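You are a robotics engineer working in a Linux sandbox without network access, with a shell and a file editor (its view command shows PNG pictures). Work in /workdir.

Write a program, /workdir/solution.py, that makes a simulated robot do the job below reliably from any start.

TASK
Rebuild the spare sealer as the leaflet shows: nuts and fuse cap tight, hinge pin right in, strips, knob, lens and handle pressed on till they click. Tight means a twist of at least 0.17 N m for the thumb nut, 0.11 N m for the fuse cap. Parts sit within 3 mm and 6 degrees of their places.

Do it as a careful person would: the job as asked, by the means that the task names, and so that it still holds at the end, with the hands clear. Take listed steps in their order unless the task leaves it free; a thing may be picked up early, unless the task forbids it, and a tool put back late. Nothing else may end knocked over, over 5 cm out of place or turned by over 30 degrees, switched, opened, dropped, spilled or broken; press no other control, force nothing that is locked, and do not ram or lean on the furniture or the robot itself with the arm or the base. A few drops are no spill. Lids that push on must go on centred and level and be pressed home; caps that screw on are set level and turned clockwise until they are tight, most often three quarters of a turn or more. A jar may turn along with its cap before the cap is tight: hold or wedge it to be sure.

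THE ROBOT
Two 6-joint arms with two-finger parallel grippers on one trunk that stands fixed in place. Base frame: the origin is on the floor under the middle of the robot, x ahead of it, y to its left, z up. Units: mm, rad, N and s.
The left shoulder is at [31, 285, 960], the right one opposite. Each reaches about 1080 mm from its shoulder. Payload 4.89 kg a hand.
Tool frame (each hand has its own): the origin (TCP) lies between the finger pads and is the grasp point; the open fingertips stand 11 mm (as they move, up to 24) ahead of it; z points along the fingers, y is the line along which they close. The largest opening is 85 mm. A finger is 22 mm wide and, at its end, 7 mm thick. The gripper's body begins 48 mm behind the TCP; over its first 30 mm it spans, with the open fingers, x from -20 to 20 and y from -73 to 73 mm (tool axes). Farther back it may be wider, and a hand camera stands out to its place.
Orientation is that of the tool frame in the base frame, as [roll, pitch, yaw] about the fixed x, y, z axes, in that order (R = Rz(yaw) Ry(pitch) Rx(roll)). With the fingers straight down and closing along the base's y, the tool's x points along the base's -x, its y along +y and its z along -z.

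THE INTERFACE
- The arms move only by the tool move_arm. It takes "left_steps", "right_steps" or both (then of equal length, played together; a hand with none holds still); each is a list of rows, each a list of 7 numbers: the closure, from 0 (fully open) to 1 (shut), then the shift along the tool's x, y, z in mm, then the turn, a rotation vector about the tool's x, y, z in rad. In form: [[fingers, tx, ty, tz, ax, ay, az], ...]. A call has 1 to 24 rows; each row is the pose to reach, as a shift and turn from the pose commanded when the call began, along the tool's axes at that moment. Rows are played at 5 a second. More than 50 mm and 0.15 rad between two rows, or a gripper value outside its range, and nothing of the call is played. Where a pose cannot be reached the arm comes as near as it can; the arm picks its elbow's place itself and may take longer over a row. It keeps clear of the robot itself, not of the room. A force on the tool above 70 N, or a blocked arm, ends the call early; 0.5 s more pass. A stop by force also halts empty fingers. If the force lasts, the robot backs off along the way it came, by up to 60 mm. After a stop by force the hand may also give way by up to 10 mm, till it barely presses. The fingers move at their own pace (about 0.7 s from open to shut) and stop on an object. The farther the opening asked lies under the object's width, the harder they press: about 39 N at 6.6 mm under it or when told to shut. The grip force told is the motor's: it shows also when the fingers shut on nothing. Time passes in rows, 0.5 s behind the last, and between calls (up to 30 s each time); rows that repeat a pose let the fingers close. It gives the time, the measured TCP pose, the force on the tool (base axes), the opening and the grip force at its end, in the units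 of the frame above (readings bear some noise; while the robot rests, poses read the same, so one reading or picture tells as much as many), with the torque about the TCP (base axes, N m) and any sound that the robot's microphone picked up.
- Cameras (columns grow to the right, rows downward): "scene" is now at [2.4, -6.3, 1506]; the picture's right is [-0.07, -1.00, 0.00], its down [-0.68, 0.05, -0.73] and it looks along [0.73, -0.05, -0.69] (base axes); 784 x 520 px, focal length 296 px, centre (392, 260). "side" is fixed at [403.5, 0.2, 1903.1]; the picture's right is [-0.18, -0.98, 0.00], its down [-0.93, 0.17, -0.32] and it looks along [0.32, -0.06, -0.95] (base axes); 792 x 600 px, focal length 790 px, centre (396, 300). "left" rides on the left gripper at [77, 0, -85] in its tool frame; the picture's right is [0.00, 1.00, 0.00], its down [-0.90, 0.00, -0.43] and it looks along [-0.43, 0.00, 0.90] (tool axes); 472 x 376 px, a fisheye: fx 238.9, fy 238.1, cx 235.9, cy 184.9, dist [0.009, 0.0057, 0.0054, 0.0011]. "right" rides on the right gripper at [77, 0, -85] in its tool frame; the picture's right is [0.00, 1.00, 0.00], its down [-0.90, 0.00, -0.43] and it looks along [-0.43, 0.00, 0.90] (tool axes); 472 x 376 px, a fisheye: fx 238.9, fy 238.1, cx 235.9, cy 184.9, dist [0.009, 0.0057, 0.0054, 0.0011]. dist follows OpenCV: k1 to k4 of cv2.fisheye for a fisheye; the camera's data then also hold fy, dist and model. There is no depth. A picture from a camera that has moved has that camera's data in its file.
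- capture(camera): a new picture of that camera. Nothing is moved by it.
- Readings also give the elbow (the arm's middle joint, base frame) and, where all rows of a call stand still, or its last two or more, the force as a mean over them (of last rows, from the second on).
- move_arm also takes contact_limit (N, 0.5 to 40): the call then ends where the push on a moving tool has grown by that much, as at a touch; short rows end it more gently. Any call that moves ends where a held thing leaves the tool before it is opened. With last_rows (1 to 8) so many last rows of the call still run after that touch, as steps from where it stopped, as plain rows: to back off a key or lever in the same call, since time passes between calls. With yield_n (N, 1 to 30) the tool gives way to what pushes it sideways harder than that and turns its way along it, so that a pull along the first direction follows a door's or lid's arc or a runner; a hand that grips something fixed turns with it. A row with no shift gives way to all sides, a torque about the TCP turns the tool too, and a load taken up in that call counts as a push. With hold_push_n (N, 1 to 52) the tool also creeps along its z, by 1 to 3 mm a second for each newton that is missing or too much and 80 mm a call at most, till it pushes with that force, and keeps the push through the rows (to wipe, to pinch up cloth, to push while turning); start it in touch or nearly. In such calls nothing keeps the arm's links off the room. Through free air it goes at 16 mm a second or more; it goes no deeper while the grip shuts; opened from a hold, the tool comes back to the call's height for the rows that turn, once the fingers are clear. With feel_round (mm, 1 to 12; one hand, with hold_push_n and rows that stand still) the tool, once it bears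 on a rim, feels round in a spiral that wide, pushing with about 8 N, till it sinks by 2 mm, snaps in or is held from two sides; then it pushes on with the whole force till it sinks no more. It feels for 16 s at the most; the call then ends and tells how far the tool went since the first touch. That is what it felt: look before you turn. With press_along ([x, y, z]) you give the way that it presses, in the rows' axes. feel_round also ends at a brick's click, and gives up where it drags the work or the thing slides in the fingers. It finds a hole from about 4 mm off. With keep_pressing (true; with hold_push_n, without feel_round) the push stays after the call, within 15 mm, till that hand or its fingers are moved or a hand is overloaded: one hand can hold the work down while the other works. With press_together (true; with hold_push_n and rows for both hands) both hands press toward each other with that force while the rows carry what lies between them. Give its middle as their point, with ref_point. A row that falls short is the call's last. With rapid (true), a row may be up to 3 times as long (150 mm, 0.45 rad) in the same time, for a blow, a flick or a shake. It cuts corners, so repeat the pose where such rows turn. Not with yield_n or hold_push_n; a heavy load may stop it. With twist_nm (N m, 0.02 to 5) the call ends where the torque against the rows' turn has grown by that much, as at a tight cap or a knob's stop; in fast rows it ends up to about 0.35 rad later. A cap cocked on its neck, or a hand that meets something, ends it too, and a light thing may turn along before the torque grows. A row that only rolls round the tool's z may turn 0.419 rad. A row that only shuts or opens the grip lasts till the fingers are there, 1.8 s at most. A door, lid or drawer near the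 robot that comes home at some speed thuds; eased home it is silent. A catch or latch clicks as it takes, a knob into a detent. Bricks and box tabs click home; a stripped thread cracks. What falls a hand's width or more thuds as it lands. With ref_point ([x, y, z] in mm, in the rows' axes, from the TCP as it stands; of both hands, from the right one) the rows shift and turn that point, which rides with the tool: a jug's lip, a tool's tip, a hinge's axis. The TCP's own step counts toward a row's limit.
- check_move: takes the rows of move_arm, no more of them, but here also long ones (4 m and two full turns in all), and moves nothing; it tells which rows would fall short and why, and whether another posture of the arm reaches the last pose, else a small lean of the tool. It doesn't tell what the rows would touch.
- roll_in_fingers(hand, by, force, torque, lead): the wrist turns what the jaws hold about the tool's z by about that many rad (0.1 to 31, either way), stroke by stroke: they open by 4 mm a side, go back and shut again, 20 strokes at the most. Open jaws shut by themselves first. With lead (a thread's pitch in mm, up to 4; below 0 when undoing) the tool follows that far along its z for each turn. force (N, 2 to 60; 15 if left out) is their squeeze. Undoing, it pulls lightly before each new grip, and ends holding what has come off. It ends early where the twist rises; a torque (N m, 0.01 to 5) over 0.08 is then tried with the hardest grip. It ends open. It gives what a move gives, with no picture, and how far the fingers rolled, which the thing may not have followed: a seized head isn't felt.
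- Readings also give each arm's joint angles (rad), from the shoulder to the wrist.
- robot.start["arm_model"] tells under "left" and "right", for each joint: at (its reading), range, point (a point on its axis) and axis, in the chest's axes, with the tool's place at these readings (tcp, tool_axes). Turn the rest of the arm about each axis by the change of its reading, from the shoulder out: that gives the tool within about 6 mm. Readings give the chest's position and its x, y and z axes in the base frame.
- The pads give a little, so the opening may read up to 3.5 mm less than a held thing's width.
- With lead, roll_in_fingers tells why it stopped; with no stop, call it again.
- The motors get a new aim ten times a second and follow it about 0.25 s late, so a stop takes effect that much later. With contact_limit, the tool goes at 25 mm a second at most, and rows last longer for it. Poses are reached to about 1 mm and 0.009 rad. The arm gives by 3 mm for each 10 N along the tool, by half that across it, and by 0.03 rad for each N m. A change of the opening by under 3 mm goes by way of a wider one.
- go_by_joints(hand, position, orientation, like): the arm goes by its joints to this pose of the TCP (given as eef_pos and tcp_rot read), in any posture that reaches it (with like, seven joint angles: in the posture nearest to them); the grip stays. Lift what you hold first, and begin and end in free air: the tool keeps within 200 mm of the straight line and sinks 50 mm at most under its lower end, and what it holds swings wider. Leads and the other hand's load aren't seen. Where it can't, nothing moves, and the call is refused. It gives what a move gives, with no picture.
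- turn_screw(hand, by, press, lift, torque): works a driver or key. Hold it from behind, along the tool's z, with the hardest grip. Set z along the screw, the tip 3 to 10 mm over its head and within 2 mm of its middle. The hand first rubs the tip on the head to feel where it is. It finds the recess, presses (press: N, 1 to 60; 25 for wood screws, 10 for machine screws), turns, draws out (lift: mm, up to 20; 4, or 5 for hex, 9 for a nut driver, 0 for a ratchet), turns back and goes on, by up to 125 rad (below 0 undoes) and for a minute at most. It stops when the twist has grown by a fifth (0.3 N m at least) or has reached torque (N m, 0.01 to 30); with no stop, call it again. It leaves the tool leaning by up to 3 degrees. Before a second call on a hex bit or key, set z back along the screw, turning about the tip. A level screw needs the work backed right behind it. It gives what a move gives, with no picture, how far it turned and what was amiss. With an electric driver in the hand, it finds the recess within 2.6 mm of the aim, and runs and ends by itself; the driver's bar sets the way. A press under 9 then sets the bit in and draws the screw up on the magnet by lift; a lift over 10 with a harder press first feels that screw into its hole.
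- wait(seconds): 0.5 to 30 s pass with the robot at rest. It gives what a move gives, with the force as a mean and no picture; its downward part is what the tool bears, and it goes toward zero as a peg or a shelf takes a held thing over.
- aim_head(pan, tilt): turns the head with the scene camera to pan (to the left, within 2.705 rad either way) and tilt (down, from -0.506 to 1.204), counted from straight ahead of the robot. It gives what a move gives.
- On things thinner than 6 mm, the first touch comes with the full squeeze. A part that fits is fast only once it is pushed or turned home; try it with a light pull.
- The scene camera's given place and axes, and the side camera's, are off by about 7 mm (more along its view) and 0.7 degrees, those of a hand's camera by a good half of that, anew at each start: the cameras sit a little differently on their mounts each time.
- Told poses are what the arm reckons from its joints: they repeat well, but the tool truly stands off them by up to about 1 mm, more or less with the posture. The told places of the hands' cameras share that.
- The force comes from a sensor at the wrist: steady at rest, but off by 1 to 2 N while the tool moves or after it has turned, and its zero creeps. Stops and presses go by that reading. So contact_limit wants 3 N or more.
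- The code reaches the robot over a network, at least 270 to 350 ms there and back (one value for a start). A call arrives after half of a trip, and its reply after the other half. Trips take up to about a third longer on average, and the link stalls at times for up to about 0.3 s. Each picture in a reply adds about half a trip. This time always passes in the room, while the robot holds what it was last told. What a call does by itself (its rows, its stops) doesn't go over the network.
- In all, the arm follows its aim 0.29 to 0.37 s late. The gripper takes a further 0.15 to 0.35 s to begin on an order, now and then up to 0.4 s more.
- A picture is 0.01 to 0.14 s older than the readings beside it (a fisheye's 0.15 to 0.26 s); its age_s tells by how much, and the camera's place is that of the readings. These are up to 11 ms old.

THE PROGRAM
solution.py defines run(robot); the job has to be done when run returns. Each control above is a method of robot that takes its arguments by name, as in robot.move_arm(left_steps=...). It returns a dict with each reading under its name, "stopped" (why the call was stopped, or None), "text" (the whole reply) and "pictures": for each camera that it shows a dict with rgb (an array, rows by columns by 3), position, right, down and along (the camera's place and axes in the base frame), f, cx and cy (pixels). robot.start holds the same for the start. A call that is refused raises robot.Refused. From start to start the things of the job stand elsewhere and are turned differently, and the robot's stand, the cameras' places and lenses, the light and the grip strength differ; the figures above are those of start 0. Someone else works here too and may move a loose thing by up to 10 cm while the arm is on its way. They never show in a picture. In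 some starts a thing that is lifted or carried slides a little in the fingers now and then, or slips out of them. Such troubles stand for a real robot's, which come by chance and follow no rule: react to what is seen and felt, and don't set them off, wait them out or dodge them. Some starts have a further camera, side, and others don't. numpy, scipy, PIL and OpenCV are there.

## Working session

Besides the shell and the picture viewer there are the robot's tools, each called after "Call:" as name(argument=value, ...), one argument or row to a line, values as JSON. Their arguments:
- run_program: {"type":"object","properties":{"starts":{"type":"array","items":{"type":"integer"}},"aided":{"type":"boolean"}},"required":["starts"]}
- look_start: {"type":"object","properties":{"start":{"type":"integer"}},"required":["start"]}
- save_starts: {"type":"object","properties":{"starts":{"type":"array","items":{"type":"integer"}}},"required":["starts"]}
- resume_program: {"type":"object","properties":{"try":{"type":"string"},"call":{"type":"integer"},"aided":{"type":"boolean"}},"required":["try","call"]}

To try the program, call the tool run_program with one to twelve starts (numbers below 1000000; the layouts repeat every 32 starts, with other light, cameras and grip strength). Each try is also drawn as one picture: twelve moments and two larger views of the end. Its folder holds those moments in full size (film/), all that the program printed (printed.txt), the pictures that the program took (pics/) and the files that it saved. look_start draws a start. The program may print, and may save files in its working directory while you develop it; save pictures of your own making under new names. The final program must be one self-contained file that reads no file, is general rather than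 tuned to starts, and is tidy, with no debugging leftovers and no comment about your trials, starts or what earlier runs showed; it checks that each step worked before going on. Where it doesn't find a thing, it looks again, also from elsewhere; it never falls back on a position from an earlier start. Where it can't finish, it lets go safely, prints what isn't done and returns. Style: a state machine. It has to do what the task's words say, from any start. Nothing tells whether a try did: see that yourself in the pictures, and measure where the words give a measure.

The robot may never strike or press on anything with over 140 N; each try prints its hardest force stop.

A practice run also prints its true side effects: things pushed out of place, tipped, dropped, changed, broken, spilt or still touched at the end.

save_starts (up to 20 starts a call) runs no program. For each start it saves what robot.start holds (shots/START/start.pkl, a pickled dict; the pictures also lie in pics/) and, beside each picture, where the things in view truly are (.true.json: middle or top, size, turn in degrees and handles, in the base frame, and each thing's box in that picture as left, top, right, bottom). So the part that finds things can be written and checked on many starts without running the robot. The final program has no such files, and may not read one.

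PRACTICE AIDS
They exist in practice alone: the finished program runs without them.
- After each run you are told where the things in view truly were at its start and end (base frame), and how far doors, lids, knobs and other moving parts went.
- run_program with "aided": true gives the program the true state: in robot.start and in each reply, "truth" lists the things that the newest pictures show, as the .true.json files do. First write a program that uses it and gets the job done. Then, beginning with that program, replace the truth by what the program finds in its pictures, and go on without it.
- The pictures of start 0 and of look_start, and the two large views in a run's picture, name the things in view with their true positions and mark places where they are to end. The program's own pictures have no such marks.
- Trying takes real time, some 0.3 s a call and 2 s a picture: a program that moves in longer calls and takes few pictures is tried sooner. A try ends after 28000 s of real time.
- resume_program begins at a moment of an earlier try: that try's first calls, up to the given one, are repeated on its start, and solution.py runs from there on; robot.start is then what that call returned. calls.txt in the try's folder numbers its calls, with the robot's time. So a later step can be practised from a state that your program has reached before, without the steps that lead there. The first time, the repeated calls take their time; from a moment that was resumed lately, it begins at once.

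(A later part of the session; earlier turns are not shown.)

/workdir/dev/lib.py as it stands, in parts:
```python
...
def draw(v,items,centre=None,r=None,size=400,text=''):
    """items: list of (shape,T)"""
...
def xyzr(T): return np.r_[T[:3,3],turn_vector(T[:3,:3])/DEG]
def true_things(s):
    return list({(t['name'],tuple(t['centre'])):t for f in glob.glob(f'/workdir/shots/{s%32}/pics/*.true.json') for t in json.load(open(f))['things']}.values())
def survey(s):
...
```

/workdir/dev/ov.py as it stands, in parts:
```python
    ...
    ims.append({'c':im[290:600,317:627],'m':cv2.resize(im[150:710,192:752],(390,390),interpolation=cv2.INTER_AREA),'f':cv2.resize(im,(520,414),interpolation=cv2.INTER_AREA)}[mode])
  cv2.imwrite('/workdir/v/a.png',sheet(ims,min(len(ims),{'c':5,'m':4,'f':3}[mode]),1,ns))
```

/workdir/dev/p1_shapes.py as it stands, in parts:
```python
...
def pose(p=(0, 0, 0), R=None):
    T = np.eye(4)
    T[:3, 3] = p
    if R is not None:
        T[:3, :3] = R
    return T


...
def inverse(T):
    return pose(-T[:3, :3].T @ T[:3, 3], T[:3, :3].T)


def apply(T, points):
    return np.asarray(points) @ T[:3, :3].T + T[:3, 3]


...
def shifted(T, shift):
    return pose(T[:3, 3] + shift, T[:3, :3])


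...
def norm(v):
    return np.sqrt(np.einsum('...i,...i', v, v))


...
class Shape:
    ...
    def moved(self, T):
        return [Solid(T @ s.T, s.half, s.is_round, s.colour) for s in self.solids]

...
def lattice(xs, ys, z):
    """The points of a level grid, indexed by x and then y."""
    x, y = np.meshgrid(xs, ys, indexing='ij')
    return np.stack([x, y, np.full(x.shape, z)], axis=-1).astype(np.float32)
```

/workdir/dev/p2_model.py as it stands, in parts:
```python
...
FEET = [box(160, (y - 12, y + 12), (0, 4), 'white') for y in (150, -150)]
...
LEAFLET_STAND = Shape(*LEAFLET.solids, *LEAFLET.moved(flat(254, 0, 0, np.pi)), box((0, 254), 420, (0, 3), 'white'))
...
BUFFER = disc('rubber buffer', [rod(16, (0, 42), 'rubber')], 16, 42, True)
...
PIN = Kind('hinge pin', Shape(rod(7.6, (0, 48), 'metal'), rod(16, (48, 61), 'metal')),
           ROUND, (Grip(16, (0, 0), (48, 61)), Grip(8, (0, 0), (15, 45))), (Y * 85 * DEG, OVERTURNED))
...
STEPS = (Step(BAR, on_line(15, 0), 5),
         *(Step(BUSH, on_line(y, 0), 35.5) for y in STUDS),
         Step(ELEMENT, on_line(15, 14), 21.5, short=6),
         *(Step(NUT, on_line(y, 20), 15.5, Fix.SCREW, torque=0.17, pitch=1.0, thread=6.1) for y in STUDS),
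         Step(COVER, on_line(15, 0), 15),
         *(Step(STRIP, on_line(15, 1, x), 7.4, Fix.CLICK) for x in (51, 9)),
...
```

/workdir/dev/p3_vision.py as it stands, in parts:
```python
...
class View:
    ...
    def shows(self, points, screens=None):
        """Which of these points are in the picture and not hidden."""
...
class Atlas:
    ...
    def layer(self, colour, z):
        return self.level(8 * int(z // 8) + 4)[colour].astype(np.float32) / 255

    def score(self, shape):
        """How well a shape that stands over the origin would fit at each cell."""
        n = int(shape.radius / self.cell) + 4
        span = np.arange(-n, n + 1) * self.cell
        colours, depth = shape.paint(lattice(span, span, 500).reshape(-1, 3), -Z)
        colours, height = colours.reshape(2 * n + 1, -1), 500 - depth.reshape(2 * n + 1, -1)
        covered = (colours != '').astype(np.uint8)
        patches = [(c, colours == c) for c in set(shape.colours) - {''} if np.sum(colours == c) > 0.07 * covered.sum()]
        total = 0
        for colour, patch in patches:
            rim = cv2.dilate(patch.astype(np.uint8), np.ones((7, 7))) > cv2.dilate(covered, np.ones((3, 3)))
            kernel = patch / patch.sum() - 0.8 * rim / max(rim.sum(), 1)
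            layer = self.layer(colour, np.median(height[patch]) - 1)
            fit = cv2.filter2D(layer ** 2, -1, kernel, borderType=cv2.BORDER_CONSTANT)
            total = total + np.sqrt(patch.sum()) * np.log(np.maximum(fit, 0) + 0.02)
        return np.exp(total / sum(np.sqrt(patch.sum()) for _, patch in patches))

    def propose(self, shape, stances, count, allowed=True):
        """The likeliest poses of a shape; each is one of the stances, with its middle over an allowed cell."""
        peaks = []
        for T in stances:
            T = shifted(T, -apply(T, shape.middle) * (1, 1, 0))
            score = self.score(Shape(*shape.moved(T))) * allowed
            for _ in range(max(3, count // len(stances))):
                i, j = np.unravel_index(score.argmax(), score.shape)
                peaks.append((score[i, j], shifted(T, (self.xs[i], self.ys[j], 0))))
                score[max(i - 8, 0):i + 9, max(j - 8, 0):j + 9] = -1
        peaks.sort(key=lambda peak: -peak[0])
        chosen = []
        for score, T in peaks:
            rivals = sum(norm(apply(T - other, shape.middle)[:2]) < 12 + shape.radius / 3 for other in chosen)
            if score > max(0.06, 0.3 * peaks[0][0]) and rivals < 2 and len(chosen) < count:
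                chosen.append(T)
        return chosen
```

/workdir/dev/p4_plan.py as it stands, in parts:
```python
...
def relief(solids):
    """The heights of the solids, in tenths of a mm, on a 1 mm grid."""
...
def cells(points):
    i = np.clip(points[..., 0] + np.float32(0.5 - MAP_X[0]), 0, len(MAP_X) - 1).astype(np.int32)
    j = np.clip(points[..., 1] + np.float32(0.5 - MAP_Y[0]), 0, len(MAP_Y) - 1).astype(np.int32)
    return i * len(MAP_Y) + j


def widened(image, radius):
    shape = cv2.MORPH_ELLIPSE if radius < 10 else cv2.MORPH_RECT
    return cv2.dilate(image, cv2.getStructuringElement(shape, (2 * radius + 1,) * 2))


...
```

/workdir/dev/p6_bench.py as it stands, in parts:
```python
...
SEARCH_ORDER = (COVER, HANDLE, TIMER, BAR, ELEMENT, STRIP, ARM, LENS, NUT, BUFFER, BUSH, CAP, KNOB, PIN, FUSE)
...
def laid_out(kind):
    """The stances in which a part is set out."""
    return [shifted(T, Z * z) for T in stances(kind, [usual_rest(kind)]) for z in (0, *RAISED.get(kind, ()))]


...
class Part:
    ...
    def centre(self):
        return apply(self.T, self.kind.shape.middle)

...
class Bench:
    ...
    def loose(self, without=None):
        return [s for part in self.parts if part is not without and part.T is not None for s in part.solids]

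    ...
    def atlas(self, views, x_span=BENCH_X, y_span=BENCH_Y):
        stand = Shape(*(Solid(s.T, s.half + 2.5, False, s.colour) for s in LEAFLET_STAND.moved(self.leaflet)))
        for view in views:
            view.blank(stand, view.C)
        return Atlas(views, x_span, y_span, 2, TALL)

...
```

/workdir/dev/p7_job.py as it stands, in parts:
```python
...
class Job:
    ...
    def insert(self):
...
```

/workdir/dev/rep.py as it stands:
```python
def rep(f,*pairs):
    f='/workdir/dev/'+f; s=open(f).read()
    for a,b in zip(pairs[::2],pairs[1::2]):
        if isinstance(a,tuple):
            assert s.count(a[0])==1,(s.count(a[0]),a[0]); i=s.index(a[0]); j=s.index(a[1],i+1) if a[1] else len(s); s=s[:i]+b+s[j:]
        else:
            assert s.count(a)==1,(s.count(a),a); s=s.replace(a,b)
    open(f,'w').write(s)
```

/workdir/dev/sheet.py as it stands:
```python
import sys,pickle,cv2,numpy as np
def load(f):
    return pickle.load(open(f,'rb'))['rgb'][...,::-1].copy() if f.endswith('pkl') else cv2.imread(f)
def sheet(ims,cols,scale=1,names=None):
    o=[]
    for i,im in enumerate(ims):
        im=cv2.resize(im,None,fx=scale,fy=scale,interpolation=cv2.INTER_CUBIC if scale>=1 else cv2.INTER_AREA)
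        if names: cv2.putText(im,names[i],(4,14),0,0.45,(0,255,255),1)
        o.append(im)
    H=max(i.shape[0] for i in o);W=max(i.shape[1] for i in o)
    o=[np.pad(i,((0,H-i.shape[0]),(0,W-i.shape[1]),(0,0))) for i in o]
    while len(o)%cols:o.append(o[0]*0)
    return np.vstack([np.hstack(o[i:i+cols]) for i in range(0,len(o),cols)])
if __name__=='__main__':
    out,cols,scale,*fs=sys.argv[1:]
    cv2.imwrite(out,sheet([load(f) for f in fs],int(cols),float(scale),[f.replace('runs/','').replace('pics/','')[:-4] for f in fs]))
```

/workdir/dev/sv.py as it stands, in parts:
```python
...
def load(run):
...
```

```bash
        if j.index>=SAB.get('last',17) or j.held is not None: return fin(j)
        print('skip: GAVE UP'); j.index+=1; j.history,j.trail,j.bench.shunned=[],[],[]; return State.PLAN
    Hand.follow=f; Job.carry=c; Job.finish=finish
    if SAB.get('noscrew'):
        def screw(j): j.part.T=shifted(j.step.seat,Z*j.step.thread); j.part.fitted=True; j.index+=1; j.history,j.trail,j.bench.shunned=[],[],[]; return State.PLAN
        Job.screw=screw
def run(robot):
    global _spy,PATIENCE
    out=sys.stdout; sys.stdout=open('log.txt','w',buffering=1)
    _spy=Spy(robot); j=_spy.job=Job(_spy)
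    if SAB: _sabotage(j); PATIENCE=SAB.get('patience',PATIENCE); j.index=SAB.get('first',0)
    if RESUME:
        d=pickle.load(open(RESUME,'rb')); j.index=d['index']; j.bench=Bench(d['L']); j.bench.clutter=cv2.imdecode(d['clutter'],-1).astype(np.int16)
        for p,(T,f) in zip(j.bench.parts,d['parts']): p.T,p.fitted=T,f
        for n,B,M,ti,pk in d['hands']:
            h=Hand(_spy,n,B); h.mount,h.tint,h.parked=M,ti,pk; j.hands.append(h)
            if n==d['hand']: j.hand=h
        def go(): j.trail=d['trail']; j.history=[State[n] for n in d['history']]; return State.PLAN
        j.find_sealer=go
    try: j.run()
    except Exception: traceback.print_exc(file=sys.stdout); raise
    finally: sys.stdout=out
''')
EOF
python3 /tmp/r1.py
cat > build.py <<'EOF'
import glob,sys
def source(): return '\n\n'.join(open(f).read().rstrip('\n')+'\n' for f in sorted(glob.glob('/workdir/dev/p[0-9]_*.py')))
if __name__=='__main__':
    s=source()
    for f in sys.argv[1:]:
        s=s+'\n\n'+open(f).read() if f.endswith('.py') else s.replace('SAB=None',f'SAB=dict({f})') if '=' in f else s.replace('RESUME=None',f"RESUME='/workdir/runs/{f}.pkl'")
    open('/workdir/solution.py','w').write(s); compile(s,'solution.py','exec'); print(len(s.split('\n')),'lines')
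EOF
cat > sm.py <<'EOF'
"""one line a step: sm.py RUN_GLOB [filter]"""
import sys,re,glob
num=lambda s:[float(x) for x in re.findall(r'-?\d+\.?\d*',s)]
for f in sorted(glob.glob(f'/workdir/runs/{sys.argv[1]}/log.txt')):
    out=[]; idx=None; last=''
    for l in open(f):
        l=re.sub(r' +',' ',l.strip()).replace('[ ','[').replace(' ]',']')
        if l.startswith('=='): last=l
        if l.startswith('== plan') and l.split()[2]!=idx: idx=l.split()[2]; out.append(f"{idx} {l.split()[-4]} #{l.split()[-2][4:]}")
        elif l.startswith('SEEK') and 'None' in l and not out: print('  ',l)
        elif not out:
            if re.match(r'[a-zN][a-z ]+:|Traceback|.*Error',l): print('  ',l[:100])
        elif l.startswith('PLAN'): out[-1]+=' '+l.split()[1]
        elif l.startswith('HELD'):
            n=num(l)
            if max(map(abs,n))>1.9: out[-1]+=f' H({n[0]:.0f},{n[2]:.0f},{n[4]:.0f}d)'
        elif l.startswith('OVER'):
            t=f' o{num(l)[2]:.0f}'.replace('-0','0')
            if not out[-1].endswith(t) and not out[-1].endswith(t+' snap'): out[-1]+=t
        elif l.startswith('#'):
            out[-1]+=' feel'*('feel_' in l)+' SLIP'*('left the tool' in l)+''.join(' '+x for x in re.findall(r"heard': '([^']*)",l) if x!='thud')
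        elif l.startswith('CHECK'): n=num(l); out[-1]+=f' C{n[0]:.0f}({n[1]:.1f},{n[2]:.1f}){n[3]*100:.0f}'
        elif l.startswith('TIGHT'): out[-1]+=' T'+l[6]
        elif l.startswith('SEEK'): out[-1]+=' moved:'+l.split('[')[0].split()[-1]
        elif l.startswith('FOUND'):
            a,b=l.split('true'); n=num(a); t=num(b); t=[t[i:i+5] for i in range(0,len(t),5)]
            if n and t: e=min(t,key=lambda q:sum((u-v)**2 for u,v in zip(q[:3],n))); out[-1]+=f" F(z{n[2]:.0f} t{n[3]:.0f}/{e[4]:.0f} e{sum((u-v)**2 for u,v in zip(e[:3],n))**.5:.0f})"
            else: out[-1]+=f' F(z{n[2]:.0f} t{n[3]:.0f})' if n else ' F-'
        elif re.match('== (drag|press|hand_over|set_down)',l): out[-1]+=' '+l.split()[1][:5].strip('_')
        elif l.startswith('Not fitted'): out[-1]+=' !UNFINISHED'
        elif re.match(r'[a-z][a-z ]+:|Traceback|.*Error',l): out[-1]+=' !'+('drop' if 'purpose' in l else l.split(':',1)[-1].replace('the ','').replace('it ','').strip()[:40])
    print('--',f.split('/')[-2],*last.split()[1:3],*last.split()[-3:])
    pat=sys.argv[2] if len(sys.argv)>2 else ''
    for o in out:
        if re.search(pat,o): print(o[:int(sys.argv[3]) if len(sys.argv)>3 else 330])
EOF
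cd ..; python3 dev/build.py dev/e_debug.py "drop=()"; python3 -m pyflakes solution.py 2>&1 | head -5; sed -i 's/def seek(self,part,atlas,st):/def seek(self,part,atlas):/; s/old(self,part,atlas,st); k=part.kind/part.T=old(self,part,atlas); k=part.kind/; s/ok=g and part.T is g.T/ok=g and part.T is not None and self.fits[0] is g/; s/,end=. .)$/,end=" ")/' /tmp/t6.py; python3 - <<'EOF'
s=open('/tmp/t6.py').read()
s=s.replace("Bench.seek=seek;","    return part.T\n_r=Bench.ranked\ndef ranked(b,*a): b.fits=_r(b,*a); return b.fits\nBench.ranked=ranked\nBench.seek=seek;")
open('/tmp/t6.py','w').write(s)
import pickle; print(sorted(pickle.load(open('/workdir/dev/cal.pkl','rb'))))
EOF
```

```text
2260 lines
python3.13: No module named pyflakes
[0, 5, 7, 9, 11, 12, 21, 22, 24, 25, 26]
```

```bash
cd /workdir; mkdir -p /tmp/bk; cp /tmp/b*.pkl /tmp/bk/; (timeout 570 python3 /tmp/t6.py 0 5 7 11 12 > /tmp/o1.txt 2>&1 & timeout 570 python3 /tmp/t6.py 21 22 24 25 26 > /tmp/o2.txt 2>&1; wait); cut -c1-330 /tmp/o1.txt /tmp/o2.txt
```

```text
0 cover:76/14 handle:82/31 module:73/34 bar:81/53 element:80/0 strip:75/53 strip:70/55 arm:50/34 lens:86/30 nut:80/31 nut:61/32 buffer:69/32 bush:87/39 bush:80/39 cap:68/31 knob:80/21 pin:61/38 fuse:61/31 18
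5 cover:76/48 handle:83/26 module:71/24 bar:67/45e4 element:84/0 strip:83/0 strip:80/0e3 arm:44/0 lens:93/32 nut:73/29 nut:68/29 buffer:69/33 bush:86/42 bush:82/42 cap:63/42 knob:80/28 pin:63/39 fuse:67/48 18
7 cover:77/22 handle:82/34 module:66/23e3 bar:70/53 element:77/16 strip:75/0e3 strip:71/0e3 arm:47/0 lens:81/29 nut:74/36 nut:73/36 buffer:70/44 bush:86/39 bush:84/40 cap:70/32 knob:83/8 pin:59/40 fuse:60/38 17
11 cover:77/28 handle:85/30 module:87/29 bar:74/62 element:97/23 strip:81/63 strip:80/54 arm:55/0 lens:80/38 nut:82/33 nut:80/34 buffer:69/36 bush:88/43 bush:87/43 cap:74/40 knob:84/0 pin:59/41 fuse:71/33 18
12 cover:79/0 handle:81/0 module:75/26 bar:68/38 element:96/0 strip:83/0 strip:83/0 arm:53/0 lens:87/32 nut:80/36 nut:72/36 buffer:67/16 bush:84/36 bush:84/36 cap:73/33 knob:74/20 pin:61/45 fuse:68/38 16
21 cover:78/49 handle:85/37 module:77/26 bar:50/36 element:90/20 strip:81/56 strip:79/0 arm:52/0 lens:91/36 nut:75/31 nut:69/31 buffer:0/33!! bush:87/43 bush:86/44 cap:67/33 knob:79/22 pin:65/48 fuse:67/33 18
22 cover:79/12 handle:84/29 module:71/24 bar:66/44 element:89/24 strip:83/57 strip:79/57 arm:53/34 lens:92/28 nut:78/26 nut:73/27 buffer:71/31 bush:92/39 bush:87/39 cap:64/32 knob:81/19 pin:53/40 fuse:61/40 19
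24 cover:82/21 handle:85/34 module:82/27 bar:79/47 element:93/21 strip:84/59 strip:83/59 arm:58/0 lens:90/30 nut:73/35 nut:65/35 buffer:73/41 bush:87/36 bush:82/38 cap:73/32 knob:78/13 pin:55/44 fuse:69/29 17
25 cover:63/19 handle:77/24 module:73/36 bar:75/51 element:89/0 strip:76/0 strip:74/0 arm:50/34 lens:98/26 nut:75/32 nut:68/32 buffer:72/26 bush:92/42 bush:84/42 cap:73/33 knob:80/0 pin:61/43 fuse:70/32 18
26 cover:79/23 handle:85/34 module:75/26 bar:81/48 element:65/20 strip:81/0 strip:80/39 arm:61/36 lens:85/32 nut:76/36 nut:66/36 buffer:0/29!! bush:78/41 bush:76/41 cap:71/35 knob:79/22 pin:0/44!! fuse:71/32 16
```

```bash
cd /workdir; cat > /tmp/t20.py <<'EOF'
import sys; sys.path.insert(0,'/workdir/dev')
from lib import *
ims=[]
for s,k in((21,BUFFER),(26,BUFFER),(26,PIN)):
    vs,B,L=survey(s); t=[t for t in true_things(s) if t['name']==k.name]
    old=pickle.load(open(f'/tmp/bk/b{s}.pkl','rb'))[0][[x.kind for x in STEPS].index(k)]
    print(s,k.name,[(apply(inverse(B),np.array(x['centre'],float)),x['yaw']) for x in t],None if old is None else xyzr(old),xyzr(L))
    if not t: continue
    c=apply(inverse(B),np.array(t[0]['centre'],float))
    vs=sorted([v for v in vs if (v.i in(0,3) or v.i>4) and v.shows(c[None])[0]],key=lambda v:norm(v.C[:3,3]-c))[:4]
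    T=old if old is not None else pose(c-k.shape.middle)
    ims+=[draw(v,[(k.shape,T)],c,60,300,f'{s} {v.hand}{v.i}') for v in vs]
cv2.imwrite('/workdir/v/a.png',sheet(ims,4,1))
EOF
python3 /tmp/t20.py
```

```text
21 rubber buffer [(array([  27.1 , -312.64,   21.3 ]), 0.0)] [  28.25 -314.16    0.      0.      0.      0.  ] [163.13  39.09   0.3    0.     0.    -3.27]
26 rubber buffer [(array([  79.14, -337.19,   20.47]), 169.0)] [  78.98 -336.38    0.      0.      0.      0.  ] [168.92 -16.76  -0.53   0.     0.    -0.62]
26 hinge pin [(array([-128.  , -303.03,    5.47]), -80.0)] [ -98.   -297.25    2.99  116.95    9.52 -127.33] [168.92 -16.76  -0.53   0.     0.    -0.62]
```

View /workdir/v/a.png

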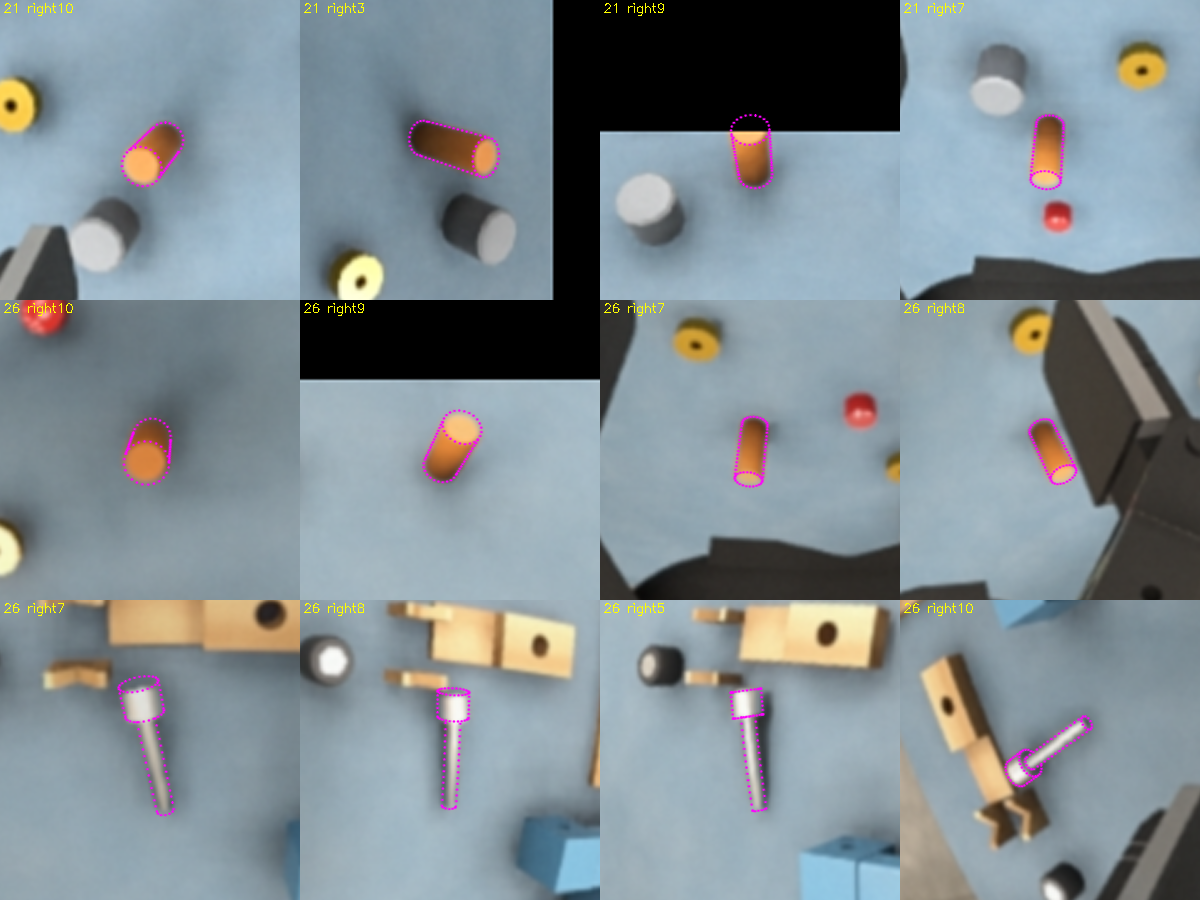

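```bash
cd /workdir; cat > /tmp/t20.py <<'EOF'
import sys; sys.path.insert(0,'/workdir/dev')
from lib import *
ims=[]
for s,k in((21,BUFFER),(26,BUFFER),(26,PIN)):
    vs,B,L=survey(s); t=[t for t in true_things(s) if t['name']==k.name]
    c=apply(inverse(B),np.array(t[0]['centre'],float)); b=Bench(L); at=b.atlas([v for v in vs if v.i in(0,3) or v.i>4])
    for p,T in zip(b.parts,pickle.load(open(f'/tmp/b{s}.pkl','rb'))[0]): p.T=T if SEARCH_ORDER.index(p.kind)<SEARCH_ORDER.index(k) else None
    al=widened(relief(b.loose()+FEET+LEAFLET_STAND.moved(L)),3).ravel()[cells(lattice(at.xs,at.ys,0))]==0
    sc=np.max([at.score(Shape(*k.shape.moved(shifted(T,-apply(T,k.shape.middle)*(1,1,0))))) for T in laid_out(k)],0)
    i,j=np.searchsorted(at.xs,c[0]),np.searchsorted(at.ys,c[1]); print(s,k.name,'true',sc[i-2:i+3,j-2:j+3].max().round(2),al[i,j],'max',(sc*al).max().round(2),[apply(T,k.shape.middle)[:2].round().astype(int).tolist() for T in at.propose(k.shape,laid_out(k),10,al)])
    ims.append(cv2.cvtColor(np.uint8(np.hstack([at.layer(k.shape.colours[0],40 if k is BUFFER else 8),sc*al])[::-1]*255),cv2.COLOR_GRAY2BGR))
cv2.imwrite('/workdir/v/a.png',np.vstack(ims))
EOF
python3 /tmp/t20.py
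```

```text
21 rubber buffer true 0.18 True max 0.6 [[40, -594], [22, -578], [72, -594], [32, -556], [50, -560], [-8, -556], [-22, -574], [68, -574], [-190, -294], [92, -582]]
26 rubber buffer true 0.17 True max 0.28 [[36, -584], [56, -594], [-212, 118], [-162, 90], [-158, 140], [-206, 88], [-194, -54], [-168, -114], [-192, -34], [-16, -574]]
26 hinge pin true 0.51 True max 0.64 [[-8, -596], [62, -596], [-8, -594], [62, -596], [26, -594], [-10, -568], [-192, -572], [-10, -564], [-196, -572], [-188, -596]]
```

View /workdir/v/a.png

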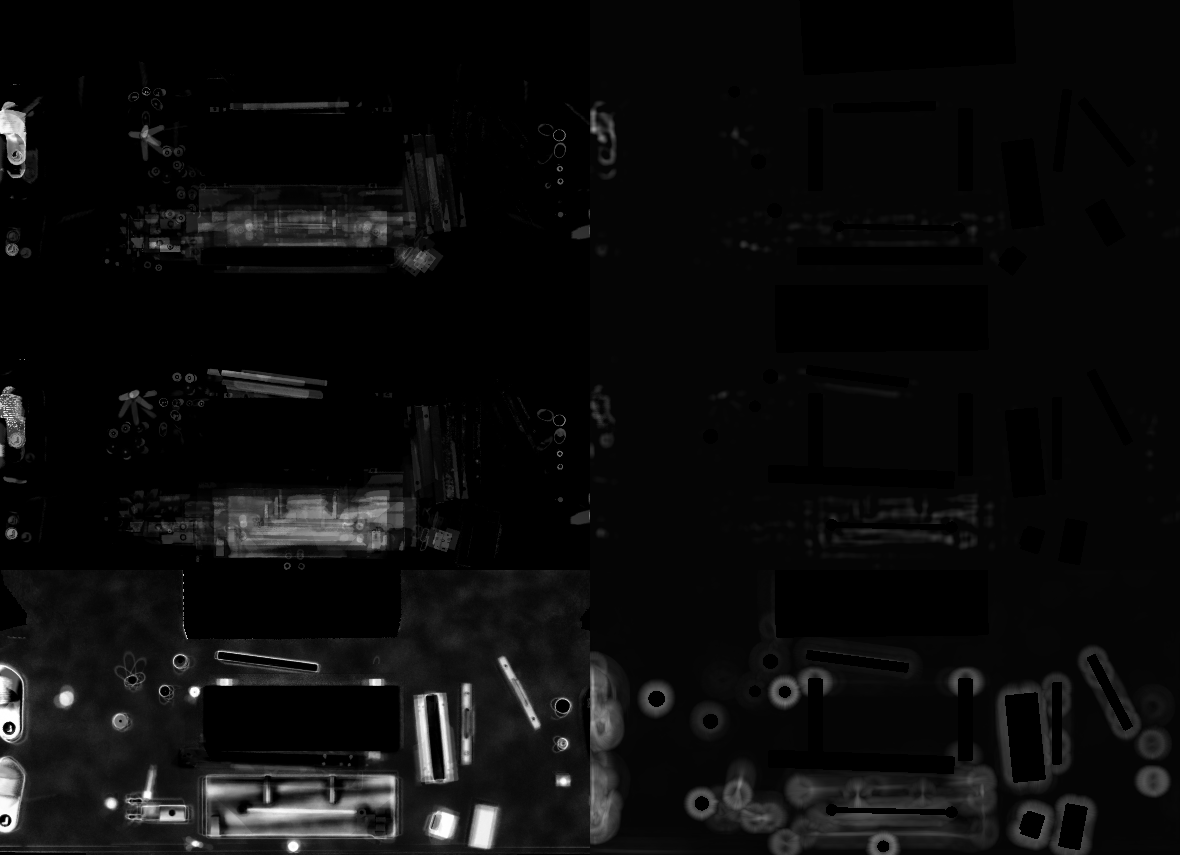

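```bash
cd /workdir; cat > /tmp/r1.py <<'EOF'
import sys; sys.path.insert(0,'/workdir/dev')
from rep import rep
rep('p3_vision.py',
"            layer = self.layer(colour, np.median(height[patch]) - 1)\n",
"            top = np.median(height[patch]) - 1\n            layer = self.layer(colour, min(top, shape.centre[shape.colours == colour, 2].max()))\n",
"for _ in range(max(3, count // len(stances))):","for _ in range(3 * count):",
('            rivals = sum(','        return chosen'),
'''            gaps = np.array([norm(apply(T - other, shape.middle)[:2]) for other in chosen])
            crowded = np.sum(gaps < 12 + shape.radius / 3) > 1 or np.sum(gaps < 70) > 2
            if score > max(0.06, 0.25 * peaks[0][0]) and not crowded and len(chosen) < count:
                chosen.append(T)
''')
EOF
python3 /tmp/r1.py; (timeout 570 python3 /tmp/t6.py 0 5 7 11 12 > /tmp/o1.txt 2>&1 & timeout 570 python3 /tmp/t6.py 21 22 24 25 26 > /tmp/o2.txt 2>&1; wait); cat /tmp/o1.txt /tmp/o2.txt | tr ' ' '\n' | grep -E '!!|e[0-9]|^[0-9]+$|buffer|pin' | tr '\n' ' '
```

```text
0 buffer:69/25 pin:61/38 20 5 bar:67/48e4 strip:80/47e3 buffer:69/28 pin:63/38 19 7 module:66/23e3 strip:75/0e3 strip:71/44e3 buffer:70/43 pin:59/40 20 11 buffer:70/20 pin:59/41 19 12 buffer:67/21 pin:61/42 20 21 buffer:66/32 pin:65/41 19 22 buffer:71/40 pin:53/40 20 24 buffer:73/41 pin:55/44 20 25 buffer:74/27 pin:61/40 20 26 buffer:62/28 pin:58/44 20 
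```

```bash
cd /workdir; python3 dev/build.py dev/e_debug.py "drop=(),patience=7"
```

```text
2262 lines
```

Call:
run_program(
  starts=[8,21,26,31,3,5],
  aided=true,
)

```text
start 8: the program ran to its end; ended at 2064 s after 979 calls; force stops 1, the hardest at 70 N; side effects: none; picture: runs/014_start8/film.png
truly, at the start (base frame, mm): ceramic bush middle [784.0, -241.0, 747.0], turned -84.0 degrees; ceramic bush middle [776.0, -384.0, 747.0], turned -77.0 degrees; insulating bar middle [986.0, -267.0, 747.0], turned 87.0 degrees; heating element middle [690.0, -140.0, 749.0], turned -90.0 degrees; glass cloth cover middle [879.0, 96.0, 749.0], turned 170.0 degrees; timer module middle [649.0, 284.0, 757.0], turned -2.0 degrees; cartridge fuse middle [727.0, -406.0, 759.0], turned 179.0 degrees; rubber buffer middle [752.0, -509.0, 761.0], turned -2.0 degrees; spare sealer arm middle [650.0, -161.0, 776.0], turned -90.0 degrees; hinge pin middle [609.0, -449.0, 746.0], turned 164.0 degrees; thumb nut middle [874.0, -393.0, 746.0], turned 11.0 degrees; thumb nut middle [941.0, -560.0, 746.0], turned -118.0 degrees; clamp strip middle [884.0, 185.0, 753.0], turned -3.0 degrees; clamp strip middle [783.0, 262.0, 753.0], turned -4.0 degrees; timer knob middle [788.0, -614.0, 749.0], turned 62.0 degrees; fuse cap middle [881.0, -489.0, 754.0], turned 36.0 degrees
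truly, at the end (base frame, mm): ceramic bush middle [893.0, -25.0, 797.0], turned 7.0 degrees; ceramic bush middle [893.0, -265.0, 797.0], turned -8.0 degrees; insulating bar middle [893.0, -146.0, 797.0], turned 90.0 degrees; heating element middle [893.0, -146.0, 807.0], turned 90.0 degrees; glass cloth cover middle [893.0, -146.0, 799.0], turned -90.0 degrees; timer module middle [825.0, -61.0, 807.0], turned -90.0 degrees; cartridge fuse middle [825.0, -160.0, 809.0], turned -162.0 degrees; rubber buffer middle [893.0, 17.0, 811.0], turned 67.0 degrees; spare sealer arm middle [894.0, -151.0, 834.0], turned -90.0 degrees; hinge pin middle [744.0, -301.0, 751.0], turned 83.0 degrees; thumb nut middle [893.0, -265.0, 816.0], turned 106.0 degrees; thumb nut middle [893.0, -25.0, 816.0], turned -104.0 degrees; clamp strip middle [872.0, -145.0, 805.0], turned 90.0 degrees; clamp strip middle [914.0, -145.0, 805.0], turned 90.0 degrees; timer knob middle [828.0, -61.0, 825.0], turned 112.0 degrees; fuse cap middle [825.0, -160.0, 818.0], turned -32.0 degrees

start 21: the program ran to its end; ended at 1663 s after 719 calls; force stops 0; side effects: none; picture: runs/014_start21/film.png
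truly, at the start (base frame, mm): ceramic bush middle [626.0, -293.0, 747.0], turned 89.0 degrees; ceramic bush middle [790.0, -216.0, 747.0], turned -180.0 degrees; insulating bar middle [948.0, -22.0, 747.0], turned 88.0 degrees; heating element middle [707.0, 7.0, 761.0], turned -89.0 degrees; glass cloth cover middle [794.0, 254.0, 749.0], turned -8.0 degrees; timer module middle [642.0, 233.0, 757.0], turned 37.0 degrees; cartridge fuse middle [742.0, -299.0, 759.0], turned -177.0 degrees; rubber buffer middle [891.0, -324.0, 761.0], turned 0.0 degrees; spare sealer arm middle [650.0, -11.0, 776.0], turned -90.0 degrees; hinge pin middle [679.0, -340.0, 757.0], turned -90.0 degrees; thumb nut middle [741.0, -242.0, 746.0], turned 156.0 degrees; thumb nut middle [838.0, -274.0, 746.0], turned -101.0 degrees; clamp strip middle [901.0, 334.0, 753.0], turned 7.0 degrees; clamp strip middle [898.0, 422.0, 753.0], turned 142.0 degrees; timer knob middle [634.0, -387.0, 749.0], turned 17.0 degrees; fuse cap middle [845.0, -348.0, 754.0], turned 84.0 degrees
truly, at the end (base frame, mm): ceramic bush middle [893.0, 125.0, 797.0], turned -158.0 degrees; ceramic bush middle [892.0, -115.0, 797.0], turned 39.0 degrees; insulating bar middle [893.0, 6.0, 797.0], turned 90.0 degrees; heating element middle [893.0, 5.0, 807.0], turned -90.0 degrees; glass cloth cover middle [893.0, 6.0, 799.0], turned -90.0 degrees; timer module middle [825.0, 90.0, 807.0], turned -90.0 degrees; cartridge fuse middle [826.0, -10.0, 809.0], turned -151.0 degrees; rubber buffer middle [893.0, 166.0, 811.0], turned 43.0 degrees; spare sealer arm middle [892.0, -1.0, 834.0], turned -90.0 degrees; hinge pin middle [888.0, -170.0, 829.0], turned -90.0 degrees; thumb nut middle [893.0, 125.0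, 816.0], turned 177.0 degrees; thumb nut middle [893.0, -115.0, 816.0], turned -74.0 degrees; clamp strip middle [914.0, 5.0, 805.0], turned -90.0 degrees; clamp strip middle [872.0, 5.0, 805.0], turned 90.0 degrees; timer knob middle [827.0, 90.0, 825.0], turned 87.0 degrees; fuse cap middle [825.0, -10.0, 818.0], turned 57.0 degrees

start 26: the program ran to its end; ended at 2568 s after 974 calls; force stops 0; side effects: none; picture: runs/014_start26/film.png
truly, at the start (base frame, mm): ceramic bush middle [609.0, -24.0, 747.0], turned -125.0 degrees; ceramic bush middle [918.0, -222.0, 747.0], turned -157.0 degrees; insulating bar middle [979.0, -76.0, 747.0], turned 97.0 degrees; heating element middle [679.0, -7.0, 749.0], turned -89.0 degrees; glass cloth cover middle [827.0, 259.0, 749.0], turned 174.0 degrees; timer module middle [653.0, 272.0, 757.0], turned 17.0 degrees; cartridge fuse middle [614.0, -220.0, 759.0], turned -60.0 degrees; rubber buffer middle [941.0, -347.0, 761.0], turned 169.0 degrees; spare sealer arm middle [778.0, -69.0, 766.0], turned -88.0 degrees; hinge pin middle [734.0, -312.0, 746.0], turned -80.0 degrees; thumb nut middle [979.0, -251.0, 746.0], turned -41.0 degrees; thumb nut middle [859.0, -370.0, 746.0], turned -34.0 degrees; clamp strip middle [856.0, 323.0, 753.0], turned 0.0 degrees; clamp strip middle [918.0, 428.0, 753.0], turned 152.0 degrees; timer knob middle [694.0, -387.0, 749.0], turned 19.0 degrees; fuse cap middle [903.0, -478.0, 754.0], turned -112.0 degrees
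truly, at the end (base frame, mm): ceramic bush middle [893.0, -115.0, 797.0], turned -33.0 degrees; ceramic bush middle [893.0, 125.0, 797.0], turned -168.0 degrees; insulating bar middle [893.0, 5.0, 797.0], turned 90.0 degrees; heating element middle [893.0, 5.0, 807.0], turned -90.0 degrees; glass cloth cover middle [893.0, 5.0, 799.0], turned 90.0 degrees; timer module middle [826.0, 90.0, 807.0], turned -90.0 degrees; cartridge fuse middle [826.0, -11.0, 809.0], turned -40.0 degrees; rubber buffer middle [894.0, 166.0, 811.0], turned -150.0 degrees; spare sealer arm middle [778.0, -69.0, 766.0], turned -88.0 degrees; hinge pin middle [859.0, -167.0, 821.0], turned -97.0 degrees; thumb nut middle [893.0, 125.0, 816.0], turned -27.0 degrees; thumb nut middle [893.0, -115.0, 816.0], turned 21.0 degrees; clamp strip middle [914.0, 5.0, 805.0], turned -90.0 degrees; clamp strip middle [872.0, 5.0, 805.0], turned 90.0 degrees; timer knob middle [828.0, 90.0, 825.0], turned 49.0 degrees; fuse cap middle [825.0, -10.0, 818.0], turned -131.0 degrees

start 31: the program ran to its end; ended at 1410 s after 621 calls; force stops 0; side effects: none; picture: runs/014_start31/film.png
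truly, at the start (base frame, mm): ceramic bush middle [951.0, -9.0, 747.0], turned 179.0 degrees; ceramic bush middle [851.0, -239.0, 747.0], turned 153.0 degrees; insulating bar middle [740.0, -10.0, 765.0], turned -90.0 degrees; heating element middle [702.0, -10.0, 761.0], turned -90.0 degrees; glass cloth cover middle [815.0, 252.0, 749.0], turned -1.0 degrees; timer module middle [731.0, 409.0, 757.0], turned 107.0 degrees; cartridge fuse middle [735.0, -255.0, 759.0], turned -83.0 degrees; rubber buffer middle [772.0, -452.0, 761.0], turned 90.0 degrees; spare sealer arm middle [650.0, -12.0, 776.0], turned -90.0 degrees; hinge pin middle [661.0, -310.0, 749.0], turned -106.0 degrees; thumb nut middle [780.0, -242.0, 746.0], turned 164.0 degrees; thumb nut middle [922.0, -364.0, 746.0], turned 11.0 degrees; clamp strip middle [865.0, 342.0, 753.0], turned -17.0 degrees; clamp strip middle [891.0, 442.0, 753.0], turned 171.0 degrees; timer knob middle [737.0, -353.0, 749.0], turned -10.0 degrees; fuse cap middle [849.0, -373.0, 754.0], turned 138.0 degrees
truly, at the end (base frame, mm): ceramic bush middle [893.0, -115.0, 797.0], turned 129.0 degrees; ceramic bush middle [893.0, 124.0, 797.0], turned 153.0 degrees; insulating bar middle [894.0, 5.0, 797.0], turned -90.0 degrees; heating element middle [893.0, 5.0, 807.0], turned -90.0 degrees; glass cloth cover middle [893.0, 5.0, 799.0], turned -90.0 degrees; timer module middle [826.0, 90.0, 807.0], turned -90.0 degrees; cartridge fuse middle [826.0, -10.0, 809.0], turned -64.0 degrees; rubber buffer middle [894.0, 166.0, 811.0], turned 141.0 degrees; spare sealer arm middle [894.0, -2.0, 834.0], turned -90.0 degrees; hinge pin middle [888.0, -170.0, 829.0], turned -90.0 degrees; thumb nut middle [893.0,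 -115.0, 816.0], turned -168.0 degrees; thumb nut middle [893.0, 125.0, 816.0], turned 32.0 degrees; clamp strip middle [914.0, 5.0, 805.0], turned -90.0 degrees; clamp strip middle [872.0, 5.0, 805.0], turned 90.0 degrees; timer knob middle [829.0, 90.0, 825.0], turned 60.0 degrees; fuse cap middle [825.0, -10.0, 818.0], turned 118.0 degrees

start 3: the program ran to its end; ended at 1601 s after 717 calls; force stops 0; side effects: none; picture: runs/014_start3/film.png
truly, at the start (base frame, mm): ceramic bush middle [1050.0, -414.0, 747.0], turned -154.0 degrees; ceramic bush middle [785.0, -92.0, 747.0], turned 28.0 degrees; insulating bar middle [916.0, -264.0, 747.0], turned 177.0 degrees; heating element middle [709.0, -61.0, 761.0], turned -93.0 degrees; glass cloth cover middle [819.0, 168.0, 749.0], turned -14.0 degrees; timer module middle [828.0, 383.0, 757.0], turned 132.0 degrees; cartridge fuse middle [617.0, -312.0, 759.0], turned 125.0 degrees; rubber buffer middle [758.0, -545.0, 761.0], turned 9.0 degrees; spare sealer arm middle [650.0, -62.0, 776.0], turned -90.0 degrees; hinge pin middle [647.0, -406.0, 746.0], turned -101.0 degrees; thumb nut middle [905.0, -299.0, 746.0], turned -104.0 degrees; thumb nut middle [879.0, -384.0, 746.0], turned -56.0 degrees; clamp strip middle [806.0, 265.0, 753.0], turned -2.0 degrees; clamp strip middle [845.0, 309.0, 753.0], turned 8.0 degrees; timer knob middle [736.0, -371.0, 749.0], turned -93.0 degrees; fuse cap middle [954.0, -337.0, 754.0], turned 95.0 degrees
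truly, at the end (base frame, mm): ceramic bush middle [892.0, 75.0, 797.0], turned -95.0 degrees; ceramic bush middle [892.0, -165.0, 797.0], turned 116.0 degrees; insulating bar middle [892.0, -45.0, 797.0], turned 90.0 degrees; heating element middle [893.0, -45.0, 807.0], turned -90.0 degrees; glass cloth cover middle [810.0, 158.0, 749.0], turned -7.0 degrees; timer module middle [825.0, 40.0, 807.0], turned -90.0 degrees; cartridge fuse middle [824.0, -60.0, 809.0], turned 144.0 degrees; rubber buffer middle [894.0, 116.0, 811.0], turned -100.0 degrees; spare sealer arm middle [893.0, -51.0, 834.0], turned -90.0 degrees; hinge pin middle [888.0, -220.0, 829.0], turned -90.0 degrees; thumb nut middle [893.0, 75.0, 816.0], turned -138.0 degrees; thumb nut middle [893.0, -165.0, 816.0], turned -4.0 degrees; clamp strip middle [872.0, -45.0, 805.0], turned -90.0 degrees; clamp strip middle [914.0, -45.0, 805.0], turned -90.0 degrees; timer knob middle [828.0, 40.0, 825.0], turned -62.0 degrees; fuse cap middle [825.0, -60.0, 818.0], turned 61.0 degrees

start 5: the program ran to its end; ended at 1585 s after 730 calls; force stops 0; side effects: none; picture: runs/014_start5/film.png
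truly, at the start (base frame, mm): ceramic bush middle [649.0, -578.0, 747.0], turned -149.0 degrees; ceramic bush middle [962.0, -262.0, 747.0], turned 172.0 degrees; insulating bar middle [746.0, -114.0, 762.0], turned -90.0 degrees; heating element middle [703.0, -190.0, 761.0], turned -94.0 degrees; glass cloth cover middle [985.0, 75.0, 749.0], turned 166.0 degrees; timer module middle [721.0, 50.0, 757.0], turned -82.0 degrees; cartridge fuse middle [738.0, -523.0, 759.0], turned 9.0 degrees; rubber buffer middle [784.0, -231.0, 761.0], turned -39.0 degrees; spare sealer arm middle [650.0, -211.0, 776.0], turned -90.0 degrees; hinge pin middle [679.0, -540.0, 757.0], turned -90.0 degrees; thumb nut middle [783.0, -444.0, 746.0], turned -94.0 degrees; thumb nut middle [871.0, -506.0, 746.0], turned 67.0 degrees; clamp strip middle [706.0, 110.0, 753.0], turned -4.0 degrees; clamp strip middle [879.0, 247.0, 753.0], turned 10.0 degrees; timer knob middle [768.0, -577.0, 749.0], turned -57.0 degrees; fuse cap middle [853.0, -442.0, 754.0], turned -137.0 degrees
truly, at the end (base frame, mm): ceramic bush middle [892.0, -315.0, 797.0], turned 22.0 degrees; ceramic bush middle [893.0, -75.0, 797.0], turned -99.0 degrees; insulating bar middle [892.0, -196.0, 797.0], turned -90.0 degrees; heating element middle [893.0, -195.0, 807.0], turned -90.0 degrees; glass cloth cover middle [894.0, -196.0, 799.0], turned -90.0 degrees; timer module middle [826.0, -111.0, 807.0], turned -90.0 degrees; cartridge fuse middle [825.0, -210.0, 809.0], turned 41.0 degrees; rubber buffer middle [893.0, -34.0, 811.0], turned -158.0 degrees; spare sealer arm middle [894.0, -201.0, 834.0], turned -90.0 degrees; hinge pin middle [889.0, -369.0, 829.0], turned -90.0 degrees; thumb nut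 middle [893.0, -315.0, 816.0], turned 166.0 degrees; thumb nut middle [893.0, -75.0, 816.0], turned 76.0 degrees; clamp strip middle [914.0, -195.0, 805.0], turned 90.0 degrees; clamp strip middle [872.0, -195.0, 805.0], turned 90.0 degrees; timer knob middle [829.0, -111.0, 825.0], turned -26.0 degrees; fuse cap middle [825.0, -210.0, 818.0], turned -106.0 degrees
```

```bash
cd /workdir; python3 dev/sm.py '014*' '!|drag|F\(|press|set|TF|moved' 300; python3 dev/sm.py '014_start31' 
```

```text
-- 014_start21 finish 17 t1656.5 call718 cpu77
0 bar #50 NONE drag F(z7 t0/0 e2) r8 o8 o4 feel o1 C4(0.8,0.5)70
4 nut #159 l1 o19 o6 TF TT C1(0.1,0.7)70
5 nut #247 r0 !left hand was held up: arm fell short F(z6 t0/0 e2) r0 o20 o16 feel o4 SLIP !row 1 steps farther than a row can; noth F(z80 t4/0 e1) TF TF TF SLIP !row 1 steps farther than a row can; noth F(z76 t1/0 e1) r1 o0 SLIP !slipped out of fingers !GAVE UP
16 pin #677 r2 o52 o16 feel o-1 press
17 handle #696 l0 o14 snap o0 C3(2.2,1.2)73 !UNFINISHED
-- 014_start26 finish 17 t2561.9 call973 cpu540
0 bar #50 r14p7>r2 drag F(z7 t0/0 e1) l8 o9 o0 C4(1.0,0.4)74
3 element #131 l2w18>l1 set_d l1 l1 o26 o4 C4(0.6,0.2)84
6 cover #317 l3 !right hand was held up: arm fell short F(z8 t0/0 e1) l3 o19 o0 C4(0.6,0.2)86
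14 knob #524 r0 !right hand was held up: arm fell short F(z9 t0/0 e1) r0 o13 snap o0 C1(0.6,0.9)88
15 arm #556 NONE drag F(z26 t1/0 e1) NONE drag F(z26 t1/0 e1) NONE drag F(z26 t1/0 e1) NONE drag F(z26 t1/0 e1) NONE drag F(z26 t0/0 e0) NONE drag F(z26 t0/0 e1) NONE drag F(z26 t1/0 e1) !GAVE UP
16 pin #729 r2w8>r1 set_d r1 H(3,9,10d) o52 o47 feel o1 press
17 handle #762 l0 o14 o-5 !did not go in o13 o-4 !did not go in set_d l0 o14 o-5 !did not go in o13 o-5 !did not go in set_d l1 o14 o-5 !did not go in o14 o-5 !did not go in set_d l1 o14 o-5 !did not go in o13 o-5 !did not go in set_d l2 o14 o-5 !did not go in o14 o-5 !did not go in set_d l2 o14 o-5
-- 014_start3 finish 17 t1594.9 call716 cpu87
5 nut #199 r0 !left hand was held up: arm fell short F(z6 t0/0 e1) r0 o19 o6 TT C1(0.3,0.6)67
6 cover #287 r4 SLIP !right hand was held up: stopped in row 6 F(z8 t0/0 e1) r3 SLIP !right hand was held up: stopped in row 6 F(z8 t1/0 e1) r3 SLIP !right hand was held up: stopped in row 6 F(z8 t1/0 e1) r3 SLIP !right hand was held up: stopped in row 6 !GAVE UP
8 strip #402 l2 o11 snap o1 C4(1.4,3.6)61 !is not in its place press feel C4(0.1,0.6)64
9 buffer #441 r1 H(-5,2,-9d) o18 o12 feel o12 !did not go in o12 !right hand was held up: arm fell short set_d r2 o16 o7 feel o0 C1(1.5,0.4)88
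12 lens #520 r3 o11 o6 feel o1 !did not go in o1 o12 o1 !did not go in o0 set_d r1 o12 snap o1 C1(0.2,0.2)99
14 knob #621 r0 !right hand was held up: arm fell short F(z9 t0/0 e2) r0 o13 snap o1 C1(0.3,0.6)87
16 pin #676 r1 o52 o47 feel o-2 press
17 handle #694 l1 o13 snap o0 C3(1.4,1.0)74 !UNFINISHED
-- 014_start31 finish 17 t1403.6 call620 cpu78
2 bush #93 NONE drag F(z7 t0/0 e1) NONE drag F(z7 t0/0 e1) r6 H(-4,-0,-12d) o40 o36 feel o-2 C1(0.8,0.4)98
11 module #426 l0>l0 set_d l0 o12 o0 C1(1.3,1.6)91
14 knob #521 r0 !right hand was held up: arm fell short F(z9 t0/0 e1) r0 o13 snap o1 C1(0.4,0.9)86
16 pin #580 r1 o52 o8 press
-- 014_start5 finish 17 t1578.1 call729 cpu114
3 element #110 r1 o25 o10 feel o5 C4(1.1,5.0)79 !is not in its place press !there is no room to press it F(z70 t1/1 e1) press !there is no room to press it F(z70 t1/1 e1) r1 !fingers did not get it F(z67 t0/0 e2) !GAVE UP
4 nut #186 r0 o20 o6 TF TF TT C1(0.2,0.6)72
5 nut #285 r0 !right hand was held up: arm fell short F(z6 t0/0 e2) r0 o20 o16 feel o6 TT C1(0.4,0.1)66
6 cover #374 l1>r3 set_d r3 SLIP !right hand was held up: stopped in row 9 F(z8 t0/0 e1) r3 H(1,3,1d) o20 o0 C4(1.3,0.1)82
8 strip #459 l0>r1 set_d SLIP !left hand was held up: stopped in row 8  F(z14 t0/0 e1) l0>r1 set_d r1 o12 snap o0 C4(0.1,1.0)81
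14 knob #635 r0 !right hand was held up: arm fell short F(z9 t0/0 e2) r0 o13 snap o0 C1(1.0,0.6)80
16 pin #690 r2 o52 o37 feel o-1 press
17 handle #708 r1 o14 snap o0 C3(1.5,1.0)71 !UNFINISHED
-- 014_start8 finish 17 t2055.9 call977 cpu117
3 element #103 r3w18>r1 set_d r1 !fingers did not get it F(z21 t0/0 e2) r1 o26 o1 C4(0.8,0.1)85
4 nut #159 r0 o19 o6 TF TF TF TF TF TF TT C1(0.4,0.1)71
5 nut #403 r0 o19 o6 TF SLIP !row 1 steps farther than a row can; noth F(z76 t2/0 e2) TT C1(0.3,0.6)66
6 cover #511 r3 !right hand was held up: arm fell short F(z8 t0/0 e1) r3 !fingers met something on way down F(z8 t0/0 e1) r6 o19 o1 C4(1.2,0.1)85
7 strip #579 l0>r1 set_d r1 o11 snap o1 C4(0.8,0.5)86
8 strip #617 l0>r1 set_d r1 o12 snap o1 C4(0.5,0.7)83
16 pin #806 r1 H(3,14,14d) H(-3,-10,-12d) o52 o45 feel o41 o40 feel o3 press !right hand was held up: stopped in row 5 F(z31 t175/126 e112) r5w8>r8w8>r1 !fingers did not get it F(z57 t85/126 e2) r1>r1 set_d r1 H(4,11,12d) o52 o46 feel o1 press !could not be pressed home F(z26 t176/165 e194) !GAVE UP
17 handle #955 r1 o14 snap o0 C3(1.2,1.1)73 !UNFINISHED
-- 014_start31 finish 17 t1403.6 call620 cpu78
0 bar #50 l1 o9 o-1 C4(0.8,0.6)65
1 bush #74 r3 o39 o19 feel o0 C1(0.4,0.1)91
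2 bush #93 NONE drag F(z7 t0/0 e1) NONE drag F(z7 t0/0 e1) r6 H(-4,-0,-12d) o40 o36 feel o-2 C1(0.8,0.4)98
3 element #160 l1 o25 o4 C4(0.8,0.5)77
4 nut #183 r1 o20 o6 TT C1(0.2,1.2)71
5 nut #255 r0 o20 o5 TT C1(0.5,0.9)72
6 cover #324 l3 o20 o1 C4(0.5,0.4)84
7 strip #347 l4 o12 snap o1 C4(0.5,0.2)82
8 strip #370 l2 o11 snap o1 C4(0.3,0.7)82
9 buffer #393 r2 o16 o-1 C1(0.4,2.0)75
10 fuse #411 r0 o27 o-1 C1(0.8,0.5)75
11 module #426 l0>l0 set_d l0 o12 o0 C1(1.3,1.6)91
12 lens #455 r1 o13 snap o0 C1(0.2,0.2)99
13 cap #473 r0 o27 o4 TT C1(0.3,0.4)62
14 knob #521 r0 !right hand was held up: arm fell short F(z9 t0/0 e1) r0 o13 snap o1 C1(0.4,0.9)86
15 arm #553 r1 o37 o9 feel o-1 C4(2.2,1.2)51
16 pin #580 r1 o52 o8 press
17 handle #597 l0 o14 snap o0 C3(1.5,0.6)68
```

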